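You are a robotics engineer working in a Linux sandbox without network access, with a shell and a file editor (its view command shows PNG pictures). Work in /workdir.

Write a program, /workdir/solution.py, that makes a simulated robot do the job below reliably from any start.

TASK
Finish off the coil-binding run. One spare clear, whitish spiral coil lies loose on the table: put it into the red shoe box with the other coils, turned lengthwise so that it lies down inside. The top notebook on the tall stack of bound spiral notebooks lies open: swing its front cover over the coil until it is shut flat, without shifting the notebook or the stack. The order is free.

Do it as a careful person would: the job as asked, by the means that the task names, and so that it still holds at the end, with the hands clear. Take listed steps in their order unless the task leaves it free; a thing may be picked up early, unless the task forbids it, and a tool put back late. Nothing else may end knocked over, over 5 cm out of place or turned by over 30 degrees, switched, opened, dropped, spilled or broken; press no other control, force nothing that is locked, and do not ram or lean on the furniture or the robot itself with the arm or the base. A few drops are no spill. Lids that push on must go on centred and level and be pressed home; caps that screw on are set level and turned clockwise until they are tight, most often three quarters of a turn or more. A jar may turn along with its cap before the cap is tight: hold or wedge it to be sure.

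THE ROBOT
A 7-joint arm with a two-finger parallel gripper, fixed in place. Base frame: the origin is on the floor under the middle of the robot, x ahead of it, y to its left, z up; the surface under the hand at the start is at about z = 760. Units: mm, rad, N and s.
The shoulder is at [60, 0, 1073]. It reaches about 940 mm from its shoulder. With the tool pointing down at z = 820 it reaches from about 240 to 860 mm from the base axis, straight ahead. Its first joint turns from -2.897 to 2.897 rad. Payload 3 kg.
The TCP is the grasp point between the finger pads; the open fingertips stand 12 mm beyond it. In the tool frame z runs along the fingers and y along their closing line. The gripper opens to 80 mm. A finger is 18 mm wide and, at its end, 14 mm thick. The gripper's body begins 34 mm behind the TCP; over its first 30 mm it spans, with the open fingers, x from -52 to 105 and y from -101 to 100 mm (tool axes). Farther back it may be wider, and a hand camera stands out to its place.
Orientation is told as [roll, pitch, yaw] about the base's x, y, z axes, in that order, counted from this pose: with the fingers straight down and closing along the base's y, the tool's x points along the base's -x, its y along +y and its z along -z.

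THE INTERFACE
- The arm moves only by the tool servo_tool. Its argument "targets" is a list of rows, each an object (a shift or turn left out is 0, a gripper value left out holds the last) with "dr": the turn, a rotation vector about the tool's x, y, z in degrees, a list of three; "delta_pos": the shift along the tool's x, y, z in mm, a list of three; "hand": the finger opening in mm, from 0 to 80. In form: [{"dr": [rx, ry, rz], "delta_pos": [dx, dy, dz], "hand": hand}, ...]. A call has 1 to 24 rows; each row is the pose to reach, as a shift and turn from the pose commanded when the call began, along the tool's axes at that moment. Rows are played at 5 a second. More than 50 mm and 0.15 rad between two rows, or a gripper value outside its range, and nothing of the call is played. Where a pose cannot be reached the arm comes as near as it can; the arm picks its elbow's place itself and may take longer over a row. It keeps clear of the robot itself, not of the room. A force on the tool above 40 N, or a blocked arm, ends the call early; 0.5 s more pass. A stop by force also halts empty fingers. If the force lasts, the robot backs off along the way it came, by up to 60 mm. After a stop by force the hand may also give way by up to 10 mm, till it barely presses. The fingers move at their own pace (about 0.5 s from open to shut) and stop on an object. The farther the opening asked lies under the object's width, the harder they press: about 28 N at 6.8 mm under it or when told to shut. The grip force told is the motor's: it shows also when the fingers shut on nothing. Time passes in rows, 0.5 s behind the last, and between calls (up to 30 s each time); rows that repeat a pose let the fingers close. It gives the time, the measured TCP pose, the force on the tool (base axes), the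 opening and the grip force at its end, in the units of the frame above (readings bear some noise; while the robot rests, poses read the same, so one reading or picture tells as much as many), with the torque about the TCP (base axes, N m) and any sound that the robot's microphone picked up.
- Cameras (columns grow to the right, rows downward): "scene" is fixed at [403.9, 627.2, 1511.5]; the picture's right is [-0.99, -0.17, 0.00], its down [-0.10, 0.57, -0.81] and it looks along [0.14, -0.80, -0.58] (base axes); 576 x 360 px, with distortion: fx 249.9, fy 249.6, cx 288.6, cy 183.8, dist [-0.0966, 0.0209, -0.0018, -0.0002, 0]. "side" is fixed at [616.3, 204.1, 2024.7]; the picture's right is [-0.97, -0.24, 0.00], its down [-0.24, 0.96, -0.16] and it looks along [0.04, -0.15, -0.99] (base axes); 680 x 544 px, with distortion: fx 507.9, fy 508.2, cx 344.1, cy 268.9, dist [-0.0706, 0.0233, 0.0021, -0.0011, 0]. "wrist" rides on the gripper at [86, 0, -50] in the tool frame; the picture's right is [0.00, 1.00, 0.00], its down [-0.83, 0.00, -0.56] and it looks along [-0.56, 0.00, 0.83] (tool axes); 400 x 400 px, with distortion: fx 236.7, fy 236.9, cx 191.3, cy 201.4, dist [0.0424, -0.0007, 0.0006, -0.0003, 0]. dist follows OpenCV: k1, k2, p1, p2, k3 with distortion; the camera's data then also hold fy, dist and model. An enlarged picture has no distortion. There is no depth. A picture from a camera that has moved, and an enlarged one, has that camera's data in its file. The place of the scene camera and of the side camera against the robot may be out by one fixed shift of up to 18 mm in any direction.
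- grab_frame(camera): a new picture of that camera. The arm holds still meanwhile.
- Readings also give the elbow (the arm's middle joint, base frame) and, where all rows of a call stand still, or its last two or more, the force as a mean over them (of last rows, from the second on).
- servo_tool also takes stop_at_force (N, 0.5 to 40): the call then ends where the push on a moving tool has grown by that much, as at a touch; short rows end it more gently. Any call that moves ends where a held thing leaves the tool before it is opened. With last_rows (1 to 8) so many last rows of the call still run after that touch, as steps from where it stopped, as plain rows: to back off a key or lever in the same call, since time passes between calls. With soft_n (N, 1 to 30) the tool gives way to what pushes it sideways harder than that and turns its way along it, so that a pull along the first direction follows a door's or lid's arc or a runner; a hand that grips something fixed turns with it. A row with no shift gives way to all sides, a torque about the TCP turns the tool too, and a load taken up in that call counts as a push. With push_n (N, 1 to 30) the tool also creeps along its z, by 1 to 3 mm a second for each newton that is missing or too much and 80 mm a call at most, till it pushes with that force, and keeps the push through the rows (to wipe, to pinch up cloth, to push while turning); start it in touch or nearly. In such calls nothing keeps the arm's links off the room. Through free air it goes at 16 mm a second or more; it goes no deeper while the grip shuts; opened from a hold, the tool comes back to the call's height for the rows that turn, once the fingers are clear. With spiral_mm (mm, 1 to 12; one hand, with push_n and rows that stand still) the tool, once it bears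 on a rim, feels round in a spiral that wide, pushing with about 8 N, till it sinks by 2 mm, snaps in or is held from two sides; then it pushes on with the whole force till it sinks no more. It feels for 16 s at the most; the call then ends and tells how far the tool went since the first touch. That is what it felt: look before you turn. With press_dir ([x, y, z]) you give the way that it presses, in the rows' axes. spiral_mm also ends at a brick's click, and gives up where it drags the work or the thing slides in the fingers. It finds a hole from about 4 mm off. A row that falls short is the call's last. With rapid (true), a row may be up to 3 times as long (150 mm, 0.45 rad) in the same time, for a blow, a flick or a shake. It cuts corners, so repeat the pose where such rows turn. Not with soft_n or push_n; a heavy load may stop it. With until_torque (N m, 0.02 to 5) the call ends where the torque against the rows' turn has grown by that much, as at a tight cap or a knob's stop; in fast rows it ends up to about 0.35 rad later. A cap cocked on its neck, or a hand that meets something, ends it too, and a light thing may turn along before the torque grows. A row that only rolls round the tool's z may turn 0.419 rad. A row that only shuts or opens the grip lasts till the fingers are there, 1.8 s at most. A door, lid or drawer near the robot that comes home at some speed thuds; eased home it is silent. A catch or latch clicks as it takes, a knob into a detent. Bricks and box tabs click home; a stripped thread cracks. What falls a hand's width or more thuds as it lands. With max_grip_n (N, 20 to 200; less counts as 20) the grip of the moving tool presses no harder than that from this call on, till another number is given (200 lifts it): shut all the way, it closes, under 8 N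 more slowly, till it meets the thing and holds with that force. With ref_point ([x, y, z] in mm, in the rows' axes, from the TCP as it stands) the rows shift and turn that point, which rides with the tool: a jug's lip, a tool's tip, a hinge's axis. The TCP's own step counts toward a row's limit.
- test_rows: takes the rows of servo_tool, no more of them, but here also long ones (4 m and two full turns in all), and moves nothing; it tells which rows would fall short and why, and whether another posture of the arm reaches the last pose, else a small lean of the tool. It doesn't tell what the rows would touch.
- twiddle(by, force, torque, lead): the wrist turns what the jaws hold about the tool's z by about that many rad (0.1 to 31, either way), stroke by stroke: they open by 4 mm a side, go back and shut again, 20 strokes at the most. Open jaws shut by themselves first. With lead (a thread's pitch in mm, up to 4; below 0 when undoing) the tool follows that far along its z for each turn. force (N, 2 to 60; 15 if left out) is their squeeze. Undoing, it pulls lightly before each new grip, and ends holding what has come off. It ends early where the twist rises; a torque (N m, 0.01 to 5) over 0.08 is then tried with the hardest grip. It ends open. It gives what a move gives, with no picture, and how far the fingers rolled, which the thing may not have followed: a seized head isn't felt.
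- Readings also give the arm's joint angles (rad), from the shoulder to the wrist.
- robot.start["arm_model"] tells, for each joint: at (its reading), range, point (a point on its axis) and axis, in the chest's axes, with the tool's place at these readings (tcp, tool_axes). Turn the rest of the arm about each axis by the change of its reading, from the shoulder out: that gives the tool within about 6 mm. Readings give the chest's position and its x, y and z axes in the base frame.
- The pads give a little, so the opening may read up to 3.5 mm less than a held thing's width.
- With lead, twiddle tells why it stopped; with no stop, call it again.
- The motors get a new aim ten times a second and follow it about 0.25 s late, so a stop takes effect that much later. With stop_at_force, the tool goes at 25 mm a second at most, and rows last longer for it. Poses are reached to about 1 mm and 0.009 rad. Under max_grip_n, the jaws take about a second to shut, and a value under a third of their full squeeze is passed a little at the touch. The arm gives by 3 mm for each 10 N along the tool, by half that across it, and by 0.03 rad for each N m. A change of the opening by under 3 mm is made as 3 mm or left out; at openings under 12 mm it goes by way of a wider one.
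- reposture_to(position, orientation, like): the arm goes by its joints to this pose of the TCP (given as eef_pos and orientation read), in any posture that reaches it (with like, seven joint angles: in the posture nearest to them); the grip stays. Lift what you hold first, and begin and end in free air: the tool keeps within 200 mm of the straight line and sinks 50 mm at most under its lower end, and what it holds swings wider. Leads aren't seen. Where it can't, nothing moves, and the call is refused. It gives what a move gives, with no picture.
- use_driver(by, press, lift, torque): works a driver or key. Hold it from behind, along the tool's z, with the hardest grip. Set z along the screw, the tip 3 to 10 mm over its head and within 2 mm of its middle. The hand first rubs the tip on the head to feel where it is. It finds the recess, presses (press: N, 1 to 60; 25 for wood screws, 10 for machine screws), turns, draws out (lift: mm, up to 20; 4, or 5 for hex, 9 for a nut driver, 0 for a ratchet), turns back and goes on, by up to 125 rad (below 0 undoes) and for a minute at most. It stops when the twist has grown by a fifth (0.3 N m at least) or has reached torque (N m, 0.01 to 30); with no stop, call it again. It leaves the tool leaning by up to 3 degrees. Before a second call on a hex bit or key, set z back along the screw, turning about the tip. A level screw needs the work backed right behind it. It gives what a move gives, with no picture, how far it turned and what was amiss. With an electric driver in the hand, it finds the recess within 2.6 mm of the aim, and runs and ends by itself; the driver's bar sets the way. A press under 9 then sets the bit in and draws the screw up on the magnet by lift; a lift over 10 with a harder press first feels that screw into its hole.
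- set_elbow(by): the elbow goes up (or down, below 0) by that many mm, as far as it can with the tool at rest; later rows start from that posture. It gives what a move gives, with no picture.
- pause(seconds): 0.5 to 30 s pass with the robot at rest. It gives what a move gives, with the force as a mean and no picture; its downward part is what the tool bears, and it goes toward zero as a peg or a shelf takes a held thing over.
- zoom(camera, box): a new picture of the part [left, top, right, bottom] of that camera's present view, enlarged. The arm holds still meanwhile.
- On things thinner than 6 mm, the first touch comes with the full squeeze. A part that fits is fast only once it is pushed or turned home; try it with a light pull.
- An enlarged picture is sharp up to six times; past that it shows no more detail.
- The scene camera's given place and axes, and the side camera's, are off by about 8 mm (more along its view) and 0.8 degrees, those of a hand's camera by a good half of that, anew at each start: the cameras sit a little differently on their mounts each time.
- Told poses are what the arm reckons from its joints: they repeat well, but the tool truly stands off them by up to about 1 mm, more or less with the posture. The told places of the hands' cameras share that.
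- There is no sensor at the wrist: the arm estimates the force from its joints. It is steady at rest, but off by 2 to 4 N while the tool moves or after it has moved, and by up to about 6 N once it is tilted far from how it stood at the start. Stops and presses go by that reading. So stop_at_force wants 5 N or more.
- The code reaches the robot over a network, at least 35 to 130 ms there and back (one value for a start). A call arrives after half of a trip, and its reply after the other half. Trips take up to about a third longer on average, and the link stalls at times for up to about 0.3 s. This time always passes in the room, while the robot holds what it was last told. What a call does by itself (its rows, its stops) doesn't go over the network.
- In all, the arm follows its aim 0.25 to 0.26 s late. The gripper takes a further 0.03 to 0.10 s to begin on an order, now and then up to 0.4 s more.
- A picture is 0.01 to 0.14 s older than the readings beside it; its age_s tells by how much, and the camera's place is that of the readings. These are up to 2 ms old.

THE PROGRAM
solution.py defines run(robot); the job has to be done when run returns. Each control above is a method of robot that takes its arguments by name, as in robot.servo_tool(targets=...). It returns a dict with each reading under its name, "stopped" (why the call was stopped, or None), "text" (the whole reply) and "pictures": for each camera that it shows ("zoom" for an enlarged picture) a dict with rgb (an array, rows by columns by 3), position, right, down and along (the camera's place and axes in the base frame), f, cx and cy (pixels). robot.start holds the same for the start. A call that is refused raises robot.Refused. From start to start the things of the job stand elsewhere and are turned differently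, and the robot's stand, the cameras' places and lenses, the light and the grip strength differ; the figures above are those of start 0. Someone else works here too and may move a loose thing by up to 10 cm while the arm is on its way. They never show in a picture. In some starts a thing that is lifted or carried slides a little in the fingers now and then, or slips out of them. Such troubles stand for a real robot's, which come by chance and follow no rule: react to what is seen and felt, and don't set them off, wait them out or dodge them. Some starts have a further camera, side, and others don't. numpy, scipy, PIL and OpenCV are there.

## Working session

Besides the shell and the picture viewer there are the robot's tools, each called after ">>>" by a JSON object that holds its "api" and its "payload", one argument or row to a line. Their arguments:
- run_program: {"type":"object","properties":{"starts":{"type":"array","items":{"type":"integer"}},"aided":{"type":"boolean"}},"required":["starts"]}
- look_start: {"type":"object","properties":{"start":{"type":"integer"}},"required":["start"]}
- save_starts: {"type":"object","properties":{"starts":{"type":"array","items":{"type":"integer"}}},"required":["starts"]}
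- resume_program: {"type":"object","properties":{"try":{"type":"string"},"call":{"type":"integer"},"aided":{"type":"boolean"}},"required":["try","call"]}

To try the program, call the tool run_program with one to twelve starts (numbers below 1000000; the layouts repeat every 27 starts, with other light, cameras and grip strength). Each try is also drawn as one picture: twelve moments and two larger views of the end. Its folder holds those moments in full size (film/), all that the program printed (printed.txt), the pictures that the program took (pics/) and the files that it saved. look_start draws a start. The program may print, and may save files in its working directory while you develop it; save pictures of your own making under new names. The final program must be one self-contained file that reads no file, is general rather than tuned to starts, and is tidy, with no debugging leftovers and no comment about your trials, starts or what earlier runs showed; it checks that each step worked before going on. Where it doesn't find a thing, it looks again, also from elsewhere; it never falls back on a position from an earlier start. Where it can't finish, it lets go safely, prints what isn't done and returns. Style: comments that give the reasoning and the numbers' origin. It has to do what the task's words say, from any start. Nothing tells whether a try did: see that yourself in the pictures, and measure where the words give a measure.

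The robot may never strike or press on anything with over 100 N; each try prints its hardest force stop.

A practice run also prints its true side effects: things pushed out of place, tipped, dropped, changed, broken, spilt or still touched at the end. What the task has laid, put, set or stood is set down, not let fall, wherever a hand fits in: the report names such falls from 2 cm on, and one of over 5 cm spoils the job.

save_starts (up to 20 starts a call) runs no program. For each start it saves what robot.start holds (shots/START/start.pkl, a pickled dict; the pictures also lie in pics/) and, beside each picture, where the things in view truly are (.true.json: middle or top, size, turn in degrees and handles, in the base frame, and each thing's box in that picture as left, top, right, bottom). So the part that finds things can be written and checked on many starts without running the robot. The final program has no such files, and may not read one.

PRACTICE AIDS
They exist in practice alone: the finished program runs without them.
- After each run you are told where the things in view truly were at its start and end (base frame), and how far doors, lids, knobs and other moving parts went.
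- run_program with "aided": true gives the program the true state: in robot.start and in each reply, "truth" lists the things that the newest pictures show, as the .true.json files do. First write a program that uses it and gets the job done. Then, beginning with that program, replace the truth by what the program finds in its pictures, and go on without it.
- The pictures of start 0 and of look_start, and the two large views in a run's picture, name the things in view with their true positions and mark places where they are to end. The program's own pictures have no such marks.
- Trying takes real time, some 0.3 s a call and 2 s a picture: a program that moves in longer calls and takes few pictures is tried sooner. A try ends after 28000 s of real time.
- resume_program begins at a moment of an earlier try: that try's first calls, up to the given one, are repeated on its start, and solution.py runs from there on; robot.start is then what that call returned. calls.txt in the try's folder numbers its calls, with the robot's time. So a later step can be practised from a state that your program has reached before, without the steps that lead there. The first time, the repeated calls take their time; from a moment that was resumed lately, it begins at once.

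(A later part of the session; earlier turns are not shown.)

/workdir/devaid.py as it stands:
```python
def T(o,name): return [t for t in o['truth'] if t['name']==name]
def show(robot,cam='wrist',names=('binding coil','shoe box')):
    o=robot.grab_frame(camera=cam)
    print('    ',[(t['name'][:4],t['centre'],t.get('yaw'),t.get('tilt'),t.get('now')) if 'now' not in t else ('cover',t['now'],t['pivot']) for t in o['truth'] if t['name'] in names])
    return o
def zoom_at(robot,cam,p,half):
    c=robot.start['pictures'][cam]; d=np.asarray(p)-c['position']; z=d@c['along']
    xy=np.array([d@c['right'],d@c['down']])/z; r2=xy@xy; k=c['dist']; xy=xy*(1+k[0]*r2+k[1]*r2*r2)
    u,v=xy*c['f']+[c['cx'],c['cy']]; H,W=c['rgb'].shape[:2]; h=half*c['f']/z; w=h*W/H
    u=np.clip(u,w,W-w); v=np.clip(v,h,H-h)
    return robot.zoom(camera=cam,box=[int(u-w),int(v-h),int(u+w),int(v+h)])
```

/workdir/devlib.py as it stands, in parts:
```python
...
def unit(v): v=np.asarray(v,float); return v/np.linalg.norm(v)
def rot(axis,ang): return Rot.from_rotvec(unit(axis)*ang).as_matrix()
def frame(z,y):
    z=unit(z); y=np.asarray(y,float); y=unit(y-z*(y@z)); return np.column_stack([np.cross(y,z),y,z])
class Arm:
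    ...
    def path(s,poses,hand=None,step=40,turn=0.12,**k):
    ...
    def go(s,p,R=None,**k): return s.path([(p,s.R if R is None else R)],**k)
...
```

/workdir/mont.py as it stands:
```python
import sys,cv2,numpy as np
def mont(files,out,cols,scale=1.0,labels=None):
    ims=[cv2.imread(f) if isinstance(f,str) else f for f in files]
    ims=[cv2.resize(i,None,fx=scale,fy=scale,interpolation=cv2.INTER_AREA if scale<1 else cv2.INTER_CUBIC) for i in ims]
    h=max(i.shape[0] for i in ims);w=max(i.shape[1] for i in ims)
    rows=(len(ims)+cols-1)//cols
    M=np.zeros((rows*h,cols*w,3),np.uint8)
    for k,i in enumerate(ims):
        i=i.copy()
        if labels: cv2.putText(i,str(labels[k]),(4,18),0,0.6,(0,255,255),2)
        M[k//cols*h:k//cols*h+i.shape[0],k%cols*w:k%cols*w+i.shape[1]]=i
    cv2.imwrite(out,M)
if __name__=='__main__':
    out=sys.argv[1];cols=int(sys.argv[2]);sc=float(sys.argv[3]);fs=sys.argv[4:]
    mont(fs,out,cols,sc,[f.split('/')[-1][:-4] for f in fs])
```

>>> {"api": "run_program", "payload": {
  "starts": [0,8],
  "aided": true
}}

```text
start 0: the program ran to its end; ended at 22 s after 19 calls; force stops 0; side effects: binding coil was let fall 3 cm into its place; picture: runs/005_start0/film.png
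truly, at the start (base frame, mm): binding coil middle [635.0, 288.0, 775.0], turned -1.0 degrees; shoe box middle [529.0, -109.0, 816.0], turned -14.0 degrees; notebook cover middle [853.0, 108.0, 1012.0], turned to 180.0 degrees (shut 0.0, open 180.0)
truly, at the end (base frame, mm): binding coil middle [526.0, -104.0, 778.0], turned -14.0 degrees; shoe box middle [529.0, -109.0, 816.0], turned -14.0 degrees; notebook cover middle [853.0, 108.0, 1012.0], turned to 180.0 degrees (shut 0.0, open 180.0); binding coil middle [549.0, -109.0, 778.0], turned -12.0 degrees; binding coil middle [509.0, -108.0, 778.0], turned -15.0 degrees; binding coil middle [466.0, -90.0, 778.0], turned -14.0 degrees; binding coil middle [589.0, -128.0, 778.0], turned -14.0 degrees; wood splinter middle [666.0, 99.0, 761.0], turned -145.0 degrees; spiral notebook middle [844.0, -93.0, 952.0], turned -91.0 degrees; spiral notebook middle [847.0, -97.0, 986.0], turned -91.0 degrees; spiral notebook middle [849.0, -100.0, 1020.0], turned -91.0 degrees; spiral notebook middle [842.0, -93.0, 919.0], turned -91.0 degrees; spiral notebook middle [839.0, -90.0, 885.0], turned -91.0 degrees; spiral notebook middle [845.0, -128.0, 969.0], turned 89.0 degrees; spiral notebook middle [842.0, -129.0, 936.0], turned 89.0 degrees; spiral notebook middle [847.0, -135.0, 1003.0], turned 89.0 degrees
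truly, parts that move: notebook cover turns from 0 (shut) to 180 (open) degrees: 180 at the start, 180 to 180 on the way, 180 at the end
.23, 1.51, -0.663, 0.836, -0.429] F [0.5, 2.8, 1.2] t 7.3
gap 28.9 16.8
at [623.  420.  841.5] err [-0.4 -0.5  0.2] 0.0 q [0.483, 0.777, 0.264, 1.55, -0.625, 0.911, -0.445] F [0.2, 1.0, -0.8] t 11.0
     [('bind', [624.0, 300.0, 832.0], -1.0, 13, None), ('shoe', [529.0, -109.0, 816.0], -14.0, 0, None)]
at [563.  419.3 979.3] err [ 0.  -0.7 -0.7] 0.004 q [0.459, 0.44, 0.351, 1.738, -0.511, 1.056, -0.478] F [1.0, 1.5, -0.8] t 12.5
at [558.1   3.4 980.5] err [ 1.  -0.2  0.5] 0.005 q [-0.07, -0.028, 0.077, 2.356, 0.003, 0.81, -1.326] F [0.9, 1.6, -0.2] t 15.3
     [('bind', [532.0, -109.0, 946.0], -14.0, 12, None), ('shoe', [529.0, -109.0, 816.0], -14.0, 0, None), ('bind', [549.0, -111.0, 778.0], -14.0, 0, None), ('bind', [506.0, -106.0, 778.0], -14.0, 0, None), ('bind', [466.0, -90.0, 778.0], -14.0, 0, None), ('bind', [589.0, -128.0, 778.0], -14.0, 0, None)]
at [557.    4.  875.2] err [-0.1  0.4  0.2] 0.004 q [-0.066, 0.188, 0.072, 2.409, -0.026, 0.546, -1.304] F [0.0, 0.3, 0.8] t 16.5
     [('bind', [531.0, -108.0, 841.0], -14.0, 12, None), ('shoe', [529.0, -109.0, 816.0], -14.0, 0, None), ('bind', [549.0, -111.0, 778.0], -14.0, 0, None), ('bind', [506.0, -106.0, 778.0], -14.0, 0, None), ('bind', [466.0, -90.0, 778.0], -14.0, 0, None), ('bind', [589.0, -128.0, 778.0], -14.0, 0, None)]
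at [557.6   3.5 840.3] err [ 0.5 -0.1  0.3] 0.006 q [-0.063, 0.276, 0.065, 2.405, -0.04, 0.464, -1.285] F [0.0, 0.9, 0.3] t 18.6
     [('bind', [530.0, -109.0, 808.0], -14.0, 11, None), ('shoe', [529.0, -109.0, 816.0], -14.0, 0, None), ('bind', [548.0, -110.0, 778.0], -12.0, 13, None), ('bind', [509.0, -107.0, 778.0], -15.0, 14, None), ('bind', [466.0, -90.0, 778.0], -14.0, 0, None), ('bind', [589.0, -128.0, 778.0], -14.0, 0, None)]
gap 37.7 0.1
     [('bind', [526.0, -104.0, 778.0], -14.0, 17, None), ('shoe', [529.0, -109.0, 816.0], -14.0, 0, None), ('bind', [549.0, -109.0, 778.0], -12.0, 13, None), ('bind', [509.0, -108.0, 778.0], -15.0, 13, None), ('bind', [466.0, -90.0, 778.0], -14.0, 0, None), ('bind', [589.0, -128.0, 778.0], -14.0, 0, None)]
at [557.2   3.8 999.8] err [-0.2  0.1 -0.2] 0.004 q [-0.073, -0.061, 0.079, 2.339, 0.007, 0.862, -1.328] F [2.0, 0.0, 0.1] t 22.2
     [('bind', [526.0, -104.0, 778.0], -14.0, 17, None), ('shoe', [529.0, -109.0, 816.0], -14.0, 0, None), ('bind', [549.0, -109.0, 778.0], -12.0, 13, None), ('bind', [509.0, -108.0, 778.0], -15.0, 13, None), ('bind', [466.0, -90.0, 778.0], -14.0, 0, None), ('bind', [589.0, -128.0, 778.0], -14.0, 0, None)]

start 8: the program ran to its end; ended at 23 s after 19 calls; force stops 0; side effects: binding coil was let fall 2 cm into its place; picture: runs/005_start8/film.png
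truly, at the start (base frame, mm): binding coil middle [635.0, 238.0, 775.0], turned -1.0 degrees; shoe box middle [418.0, -168.0, 816.0], turned -19.0 degrees; notebook cover middle [853.0, 58.0, 1012.0], turned to 180.0 degrees (shut 0.0, open 180.0)
truly, at the end (base frame, mm): binding coil middle [472.0, -184.0, 780.0], turned -11.0 degrees; shoe box middle [418.0, -168.0, 816.0], turned -19.0 degrees; notebook cover middle [853.0, 58.0, 1012.0], turned to 180.0 degrees (shut 0.0, open 180.0); binding coil middle [440.0, -174.0, 778.0], turned -19.0 degrees; binding coil middle [480.0, -195.0, 778.0], turned -20.0 degrees; binding coil middle [395.0, -163.0, 778.0], turned -19.0 degrees; binding coil middle [354.0, -143.0, 778.0], turned -19.0 degrees; wood splinter middle [666.0, 49.0, 761.0], turned -145.0 degrees; spiral notebook middle [844.0, -143.0, 952.0], turned -91.0 degrees; spiral notebook middle [847.0, -147.0, 986.0], turned -91.0 degrees; spiral notebook middle [849.0, -150.0, 1020.0], turned -91.0 degrees; spiral notebook middle [842.0, -143.0, 919.0], turned -91.0 degrees; spiral notebook middle [839.0, -140.0, 885.0], turned -91.0 degrees; spiral notebook middle [845.0, -178.0, 969.0], turned 89.0 degrees; spiral notebook middle [842.0, -179.0, 936.0], turned 89.0 degrees; spiral notebook middle [847.0, -185.0, 1003.0], turned 89.0 degrees
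truly, parts that move: notebook cover turns from 0 (shut) to 180 (open) degrees: 180 at the start, 180 to 180 on the way, 180 at the end
.515] F [0.2, 1.1, -0.2] t 11.1
     [('bind', [623.0, 246.0, 833.0], -1.0, 13, None), ('shoe', [418.0, -168.0, 816.0], -19.0, 0, None)]
at [562.4 365.8 980. ] err [-0.2  0.6  0. ] 0.003 q [0.375, 0.302, 0.326, 1.948, -0.442, 0.885, -0.574] F [-0.1, 1.1, 0.0] t 12.7
at [496.9 -73.1 980.1] err [-0.2 -0.5  0.1] 0.008 q [-0.024, -0.286, -0.18, 2.775, -0.37, 0.29, -1.108] F [0.2, 1.3, -0.3] t 15.7
     [('bind', [469.0, -187.0, 956.0], -19.0, 24, None), ('shoe', [418.0, -168.0, 816.0], -19.0, 0, None), ('bind', [438.0, -172.0, 778.0], -19.0, 0, None), ('bind', [477.0, -191.0, 778.0], -19.0, 0, None), ('bind', [395.0, -163.0, 778.0], -19.0, 0, None), ('bind', [357.0, -144.0, 778.0], -19.0, 0, None)]
at [498.1 -71.9 844.6] err [1.  0.7 0.3] 0.006 q [-0.138, 0.225, -0.23, 2.525, -1.749, -0.065, 0.169] F [0.5, 0.7, 0.2] t 17.3
     [('bind', [470.0, -186.0, 819.0], -19.0, 24, None), ('shoe', [418.0, -168.0, 816.0], -19.0, 0, None), ('bind', [438.0, -172.0, 778.0], -19.0, 0, None), ('bind', [477.0, -193.0, 778.0], -19.0, 3, None), ('bind', [395.0, -163.0, 778.0], -19.0, 0, None), ('bind', [357.0, -144.0, 778.0], -19.0, 0, None)]
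STOP stopped in row 1: the force on the tool changed by as much as was asked; the commanded pose now lies on the row's line, as far along as the tool got
at [497.9 -71.2 835.9] err [ 0.8  1.4 26.6] 0.007 q [-0.19, 0.257, -0.168, 2.482, -1.909, -0.056, 0.337] F [-0.6, -0.3, 0.3] t 18.8
     [('bind', [471.0, -185.0, 810.0], -19.0, 24, None), ('shoe', [418.0, -168.0, 816.0], -19.0, 0, None), ('bind', [438.0, -172.0, 778.0], -19.0, 0, None), ('bind', [479.0, -195.0, 778.0], -20.0, 13, None), ('bind', [395.0, -163.0, 778.0], -19.0, 0, None), ('bind', [357.0, -144.0, 778.0], -19.0, 0, None)]
gap 38.6 0.0
     [('bind', [472.0, -184.0, 780.0], -11.0, 26, None), ('shoe', [418.0, -168.0, 816.0], -19.0, 0, None), ('bind', [440.0, -174.0, 778.0], -19.0, 13, None), ('bind', [480.0, -195.0, 778.0], -20.0, 13, None), ('bind', [395.0, -163.0, 778.0], -19.0, 0, None), ('bind', [353.0, -143.0, 778.0], -19.0, 13, None)]
at [ 497.4  -71.1 1000.2] err [-0.2  0.2  0.2] 0.005 q [0.017, -0.342, -0.209, 2.761, -0.367, 0.354, -1.112] F [0.2, 0.0, -1.8] t 22.6
     [('bind', [472.0, -184.0, 780.0], -11.0, 26, None), ('shoe', [418.0, -168.0, 816.0], -19.0, 0, None), ('bind', [440.0, -174.0, 778.0], -19.0, 13, None), ('bind', [480.0, -195.0, 778.0], -20.0, 13, None), ('bind', [395.0, -163.0, 778.0], -19.0, 0, None), ('bind', [354.0, -143.0, 778.0], -19.0, 13, None)]
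```

```bash
cd /workdir; ls runs/005_start8/pics/*.png; python3 mont.py v/a.png 3 1.0 $(ls runs/005_start8/pics/*.png | tail -7)
```

```text
runs/005_start8/pics/000_scene.png
runs/005_start8/pics/000_side.png
runs/005_start8/pics/000_wrist.png
runs/005_start8/pics/008_wrist.png
runs/005_start8/pics/011_wrist.png
runs/005_start8/pics/014_wrist.png
runs/005_start8/pics/016_wrist.png
runs/005_start8/pics/017_zoom.png
runs/005_start8/pics/018_zoom.png
runs/005_start8/pics/020_wrist.png
runs/005_start8/pics/023_wrist.png
```

View /workdir/v/a.png

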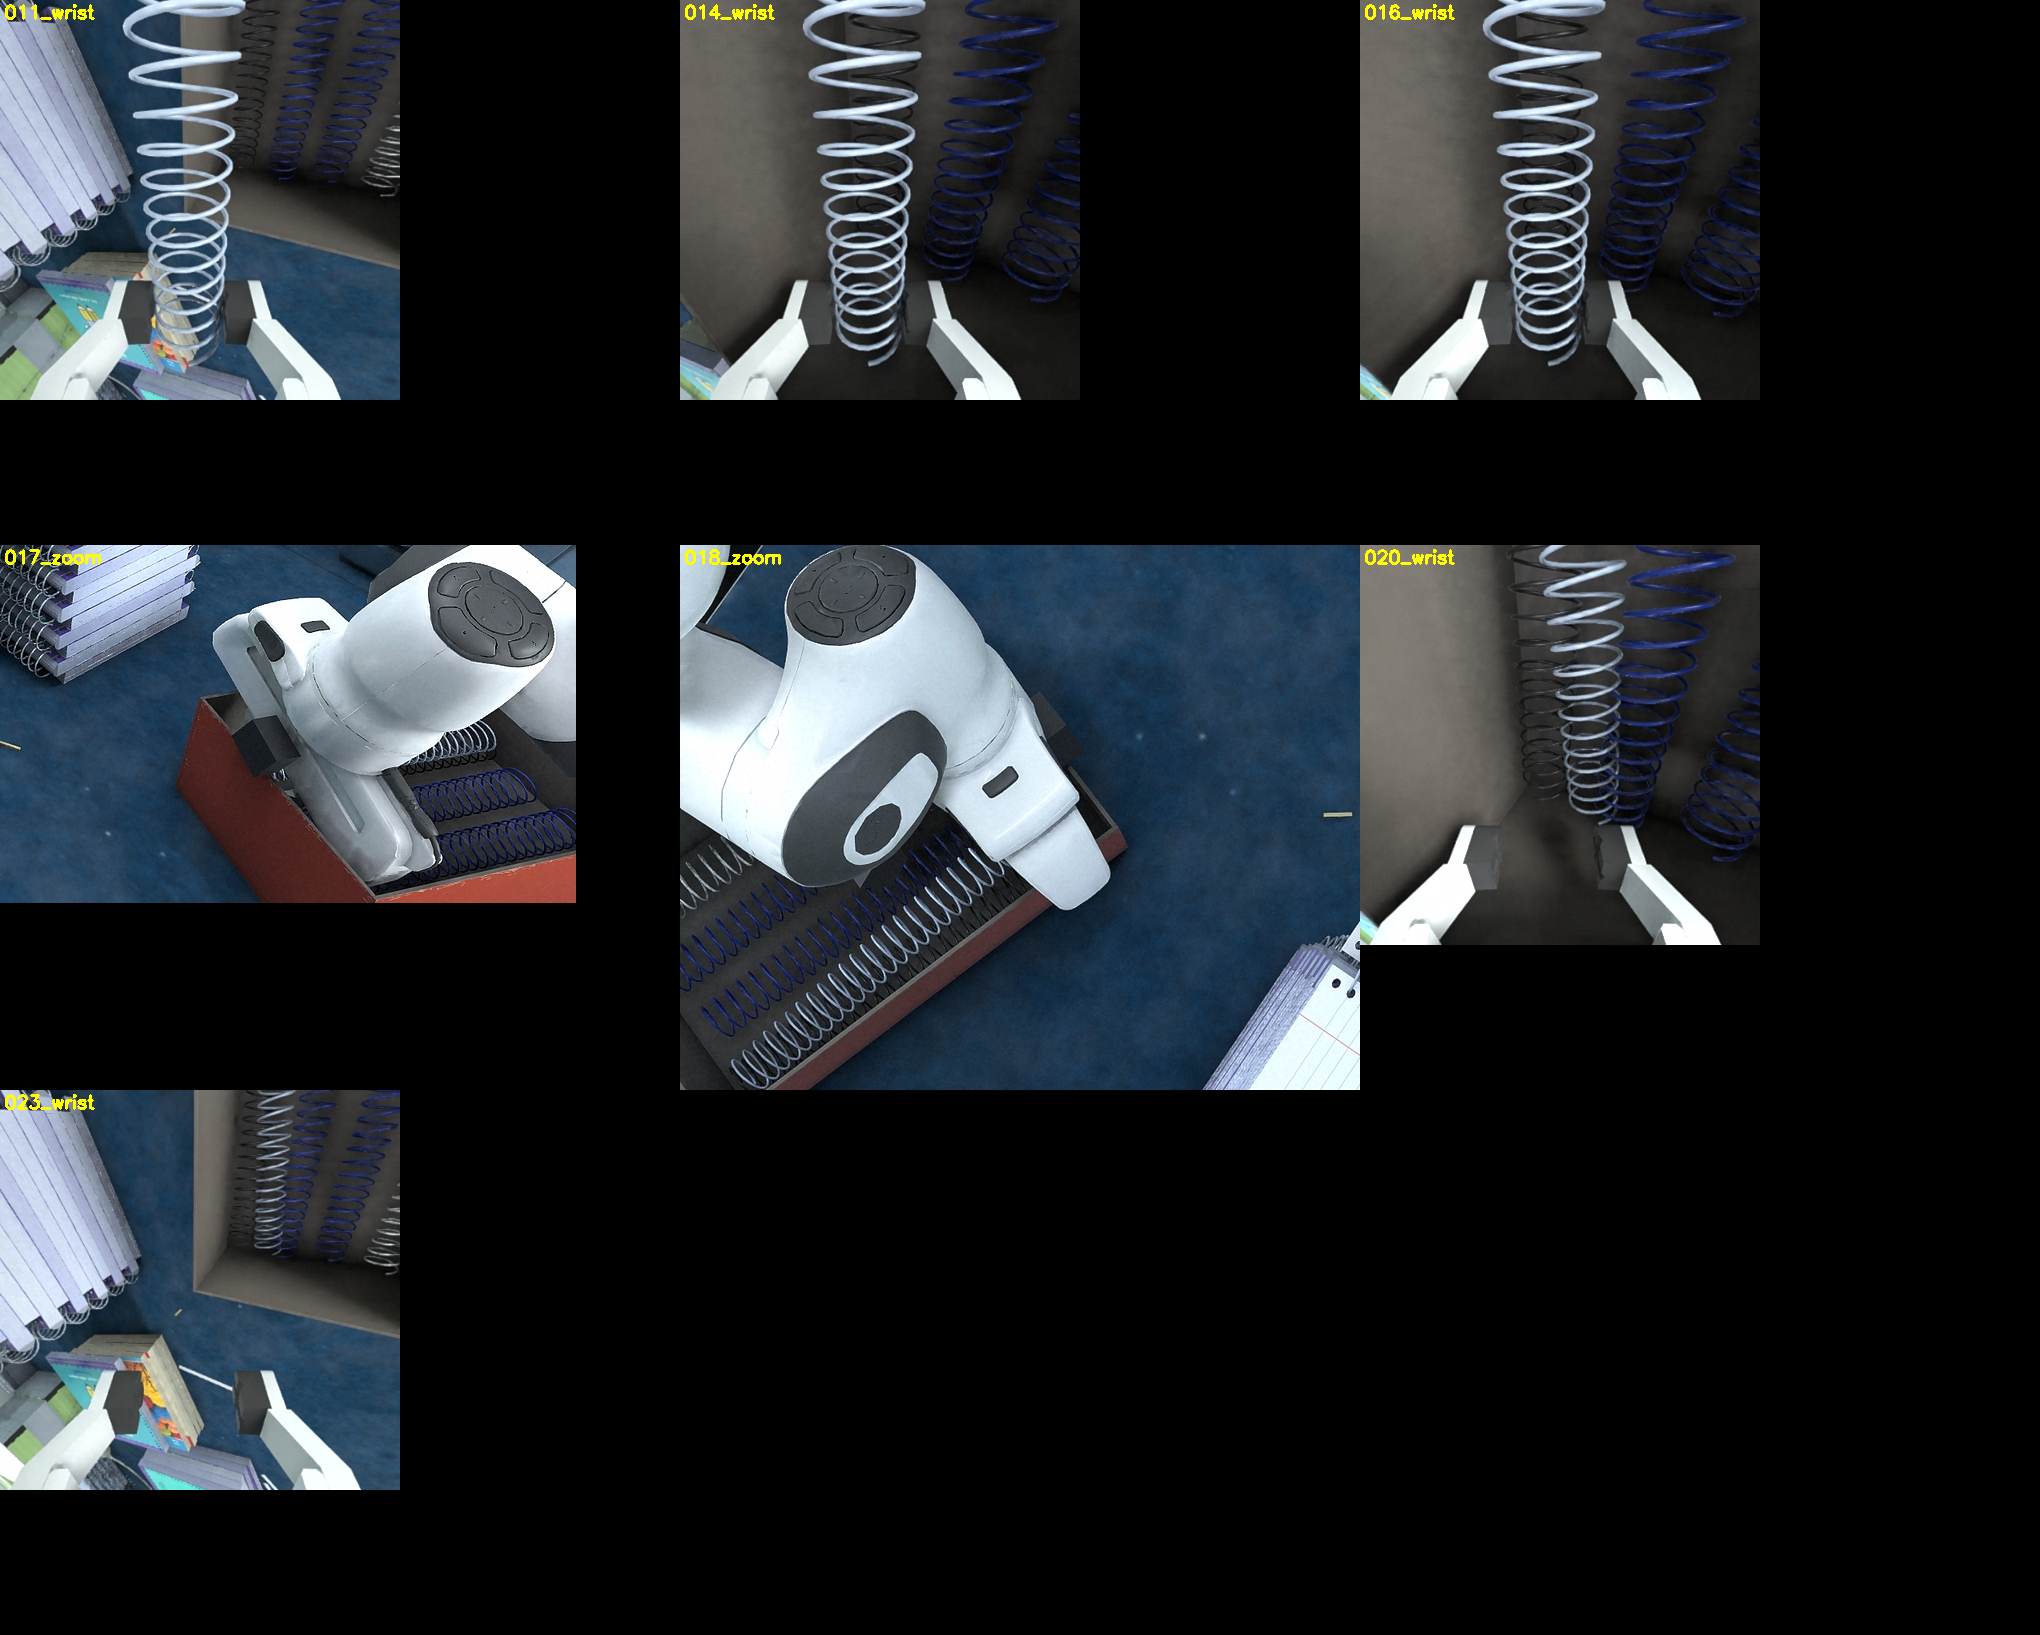

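```bash
cd /workdir; cat > e4.py <<'E'
def run(robot):
    a=Arm(robot); Z=np.array([0,0,1.])
    o=robot.start
    if not T(o,'notebook cover'): o=robot.grab_frame(camera='side')
    c=T(o,'notebook cover')[0]
    A=-unit(c['axis']); E=np.cross(Z,A); O=np.array(c['pivot'])-137.5*A
    RAD=213; beta=np.radians(30); W=44
    Rm=frame(A*np.sin(beta)-Z*np.cos(beta),E)
    def pose(phi,ky,out=0,psi=None):
        f=np.radians(phi); r=E*np.cos(f)+Z*np.sin(f); n=-E*np.sin(f)+Z*np.cos(f)
        K=O+(RAD+out)*r-8*n
        R=rot(A,np.radians((phi-90)*60/90))@Rm
        return K-R@np.array([8,ky,-16]),R
    names=('notebook cover',)
    p,R=pose(0,8,70)
    a.go(p+[0,0,120],R,hand=W)
    a.go(p,R); show(robot,names=names)
    a.go(*pose(0,8)); show(robot,names=names); zoom_at(robot,'scene',a.p,130)
    a.path([pose(f,W/2) for f in range(0,31,5)]); show(robot,names=names);zoom_at(robot,'scene',a.p,130)
    a.path([pose(f,W/2) for f in range(30,14,-5)]); show(robot,names=names)
    a.path([pose(f,W/2*np.clip((90-f)/20,-1,1)) for f in range(15,91,5)]); show(robot,names=names);zoom_at(robot,'scene',a.p,130)
    a.path([pose(f,W/2*np.clip((90-f)/20,-1,1)) for f in range(95,131,5)]); show(robot,names=names)
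    a.path([pose(f,W/2*np.clip((90-f)/20,-1,1)) for f in range(135,171,5)]); show(robot,names=names);zoom_at(robot,'scene',a.p,130)
    a.go(*pose(171,-W/2,15),step=5); show(robot,names=names)
    a.go(*pose(172,-W/2,40),step=5); show(robot,names=names);zoom_at(robot,'scene',a.p,130)
    a.go(a.p-a.R[:,2]*100); show(robot,names=names)
    a.go(O-A*150+Z*250,frame(-Z,E)); show(robot,names=names+('spiral notebook',))
E
cat devlib.py devaid.py e4.py > solution.py
```

```text
(no output)
```

>>> {"api": "run_program", "payload": {
  "starts": [2],
  "aided": true
}}

```text
start 2: the program ran to its end; ended at 27 s after 28 calls; force stops 0; side effects: none; picture: runs/006_start2/film.png
truly, at the start (base frame, mm): binding coil middle [635.0, 388.0, 775.0], turned -1.0 degrees; shoe box middle [383.0, -157.0, 816.0], turned -135.0 degrees; notebook cover middle [853.0, 208.0, 1012.0], turned to 180.0 degrees (shut 0.0, open 180.0)
truly, at the end (base frame, mm): binding coil middle [635.0, 388.0, 775.0], turned -1.0 degrees; shoe box middle [383.0, -157.0, 816.0], turned -135.0 degrees; notebook cover middle [849.0, -18.0, 1028.0], turned to -0.0 degrees (shut 0.0, open 180.0); spiral notebook middle [849.0, 0.0, 1020.0], turned -91.0 degrees; spiral notebook middle [847.0, 3.0, 986.0], turned -91.0 degrees; spiral notebook middle [847.0, -35.0, 1003.0], turned 89.0 degrees; spiral notebook middle [844.0, 7.0, 952.0], turned -91.0 degrees; spiral notebook middle [845.0, -28.0, 969.0], turned 89.0 degrees
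truly, parts that move: notebook cover turns from 0 (shut) to 180 (open) degrees: 180 at the start, -0 to 180 on the way, -0 at the end; punch lever turns from 0 (shut) to 62 (open) degrees: -0 at the start, -0 to -0 on the way, -0 at the end
at [ 733.6  367.8 1133.9] err [-0.3 -0.1 -0.1] 0.006 q [0.635, 0.937, 0.286, 0.752, -1.321, 1.768, 0.487] F [0.1, -1.9, 0.0] t 3.4
at [ 733.9  367.6 1014.4] err [ 0.  -0.3  0.4] 0.008 q [0.607, 0.97, 0.265, 0.962, -1.297, 1.655, 0.702] F [1.3, -2.2, 1.1] t 4.7
     [('cover', 180.0, [851.0, 95.0, 1020.0])]
at [ 731.7  298.2 1012.7] err [-0.8  0.3 -1.3] 0.007 q [0.456, 0.761, 0.304, 1.321, -1.309, 1.539, 0.799] F [0.4, -0.3, 0.4] t 5.8
     [('cover', 180.0, [851.0, 95.0, 1020.0])]
at [ 732.7  262.1 1126.4] err [ 0.9 -0.6  0.2] 0.009 q [0.265, 0.482, 0.384, 1.433, -1.056, 1.339, 0.747] F [-0.7, -1.2, 1.6] t 8.3
     [('cover', 150.6, [851.0, 95.0, 1020.0])]
at [ 732.2  284.1 1078.2] err [0.  0.6 0.3] 0.008 q [0.379, 0.609, 0.333, 1.377, -1.192, 1.447, 0.768] F [-0.1, -1.3, 0.8] t 10.0
     [('cover', 166.1, [851.0, 95.0, 1020.0])]
at [ 728.9  103.8 1222.3] err [ 0.3 -1.6 -0.8] 0.008 q [-0.234, 0.082, 0.419, 1.766, -0.175, 0.787, 0.288] F [0.5, -1.4, -1.3] t 14.0
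     [('cover', 95.9, [851.0, 95.0, 1020.0])]
at [ 726.5   -8.7 1189.3] err [ 0.2  0.5 -0.1] 0.003 q [-0.41, 0.07, 0.333, 1.868, 0.613, 0.763, -0.293] F [-1.4, -0.5, 0.4] t 16.5
     [('cover', 50.0, [851.0, 95.0, 1020.0])]
at [ 724.3  -89.6 1077. ] err [-0.4  0.2  0.4] 0.004 q [-0.579, 0.284, 0.288, 1.881, 1.164, 0.981, -0.731] F [-1.1, -1.8, 0.3] t 18.9
     [('cover', 9.4, [851.0, 95.0, 1020.0])]
at [ 724.3 -106.  1075.1] err [-0.1 -0.5 -0.5] 0.004 q [-0.597, 0.304, 0.274, 1.859, 1.157, 1.012, -0.737] F [-0.9, -2.0, -1.0] t 20.6
     [('cover', 6.0, [851.0, 95.0, 1020.0])]
at [ 724.2 -130.9 1076. ] err [0.3 0.3 0.6] 0.005 q [-0.668, 0.333, 0.307, 1.822, 1.136, 1.047, -0.733] F [-0.2, -1.4, -0.3] t 22.6
     [('cover', -0.0, [851.0, 95.0, 1020.0])]
at [ 671.9 -200.6 1125.4] err [-0.6  0.  -0.3] 0.003 q [-0.773, 0.236, 0.234, 1.826, 1.084, 1.239, -0.716] F [-1.4, -2.0, 1.5] t 24.1
     [('cover', -0.0, [851.0, 95.0, 1020.0])]
at [ 563.6  100.2 1269.4] err [ 0.  -0.5 -0.6] 0.009 q [-0.463, -0.164, 0.595, 1.712, 0.084, 1.562, 0.148] F [0.4, -2.2, 0.4] t 26.8
     [('cover', -0.0, [851.0, 95.0, 1020.0]), ('spir', [849.0, 0.0, 1020.0], -91.0, 0, None), ('spir', [847.0, 3.0, 986.0], -91.0, 0, None), ('spir', [847.0, -35.0, 1003.0], 89.0, 0, None), ('spir', [844.0, 7.0, 952.0], -91.0, 0, None), ('spir', [845.0, -28.0, 969.0], 89.0, 0, None)]
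```

```bash
cd /workdir; python3 mont.py v/a.png 4 0.8 $(ls runs/006_start2/pics/*.png | grep -v "000_" )
```

```text
(no output)
```

View /workdir/v/a.png

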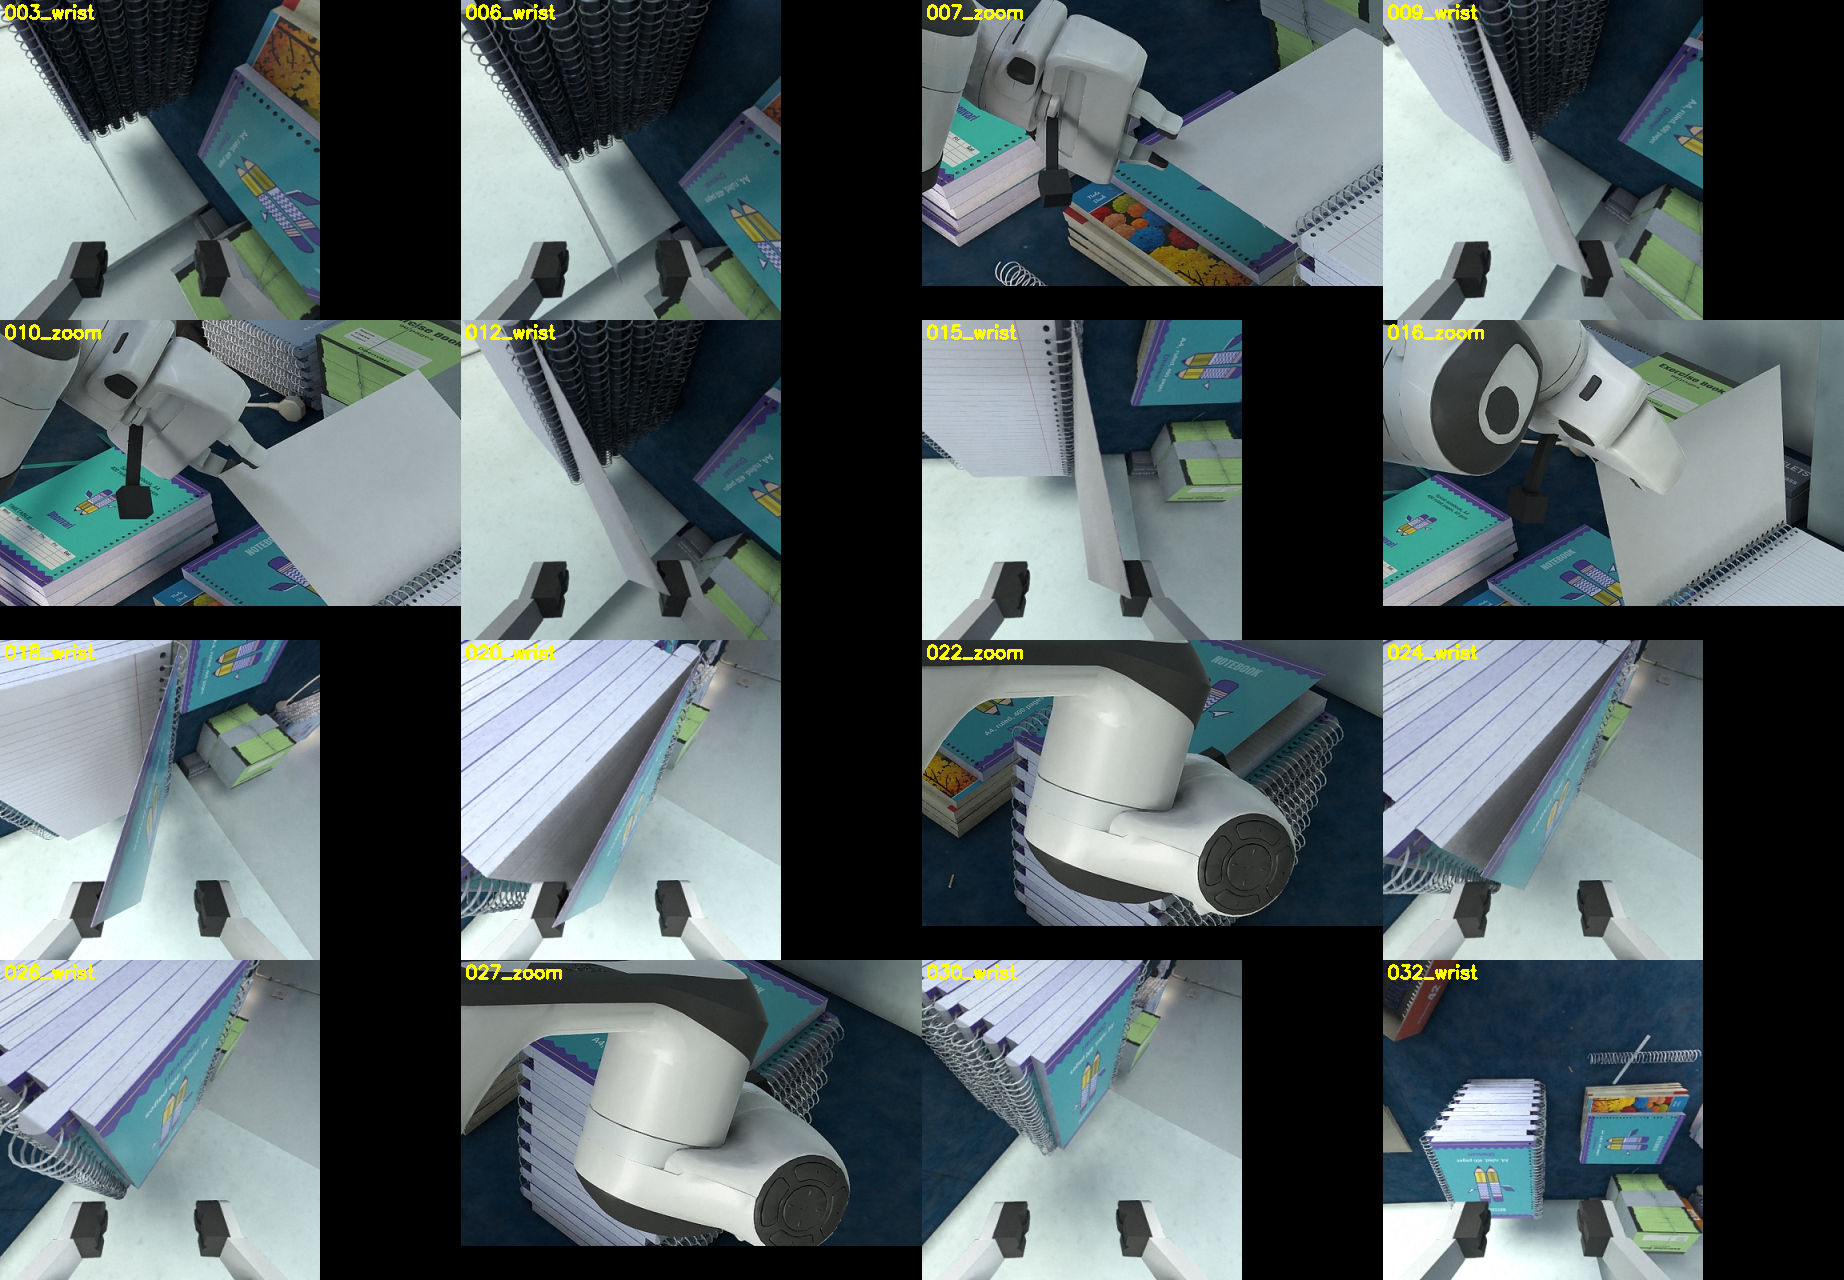

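```bash
cd /workdir; python3 -c "
from mont import mont
ids=[5,12,2,22,26,19]
mont([f'shots/{i}/pics/000_side.png' for i in ids],'v/d.png',3,0.8,ids)
"
```

```text
(no output)
```

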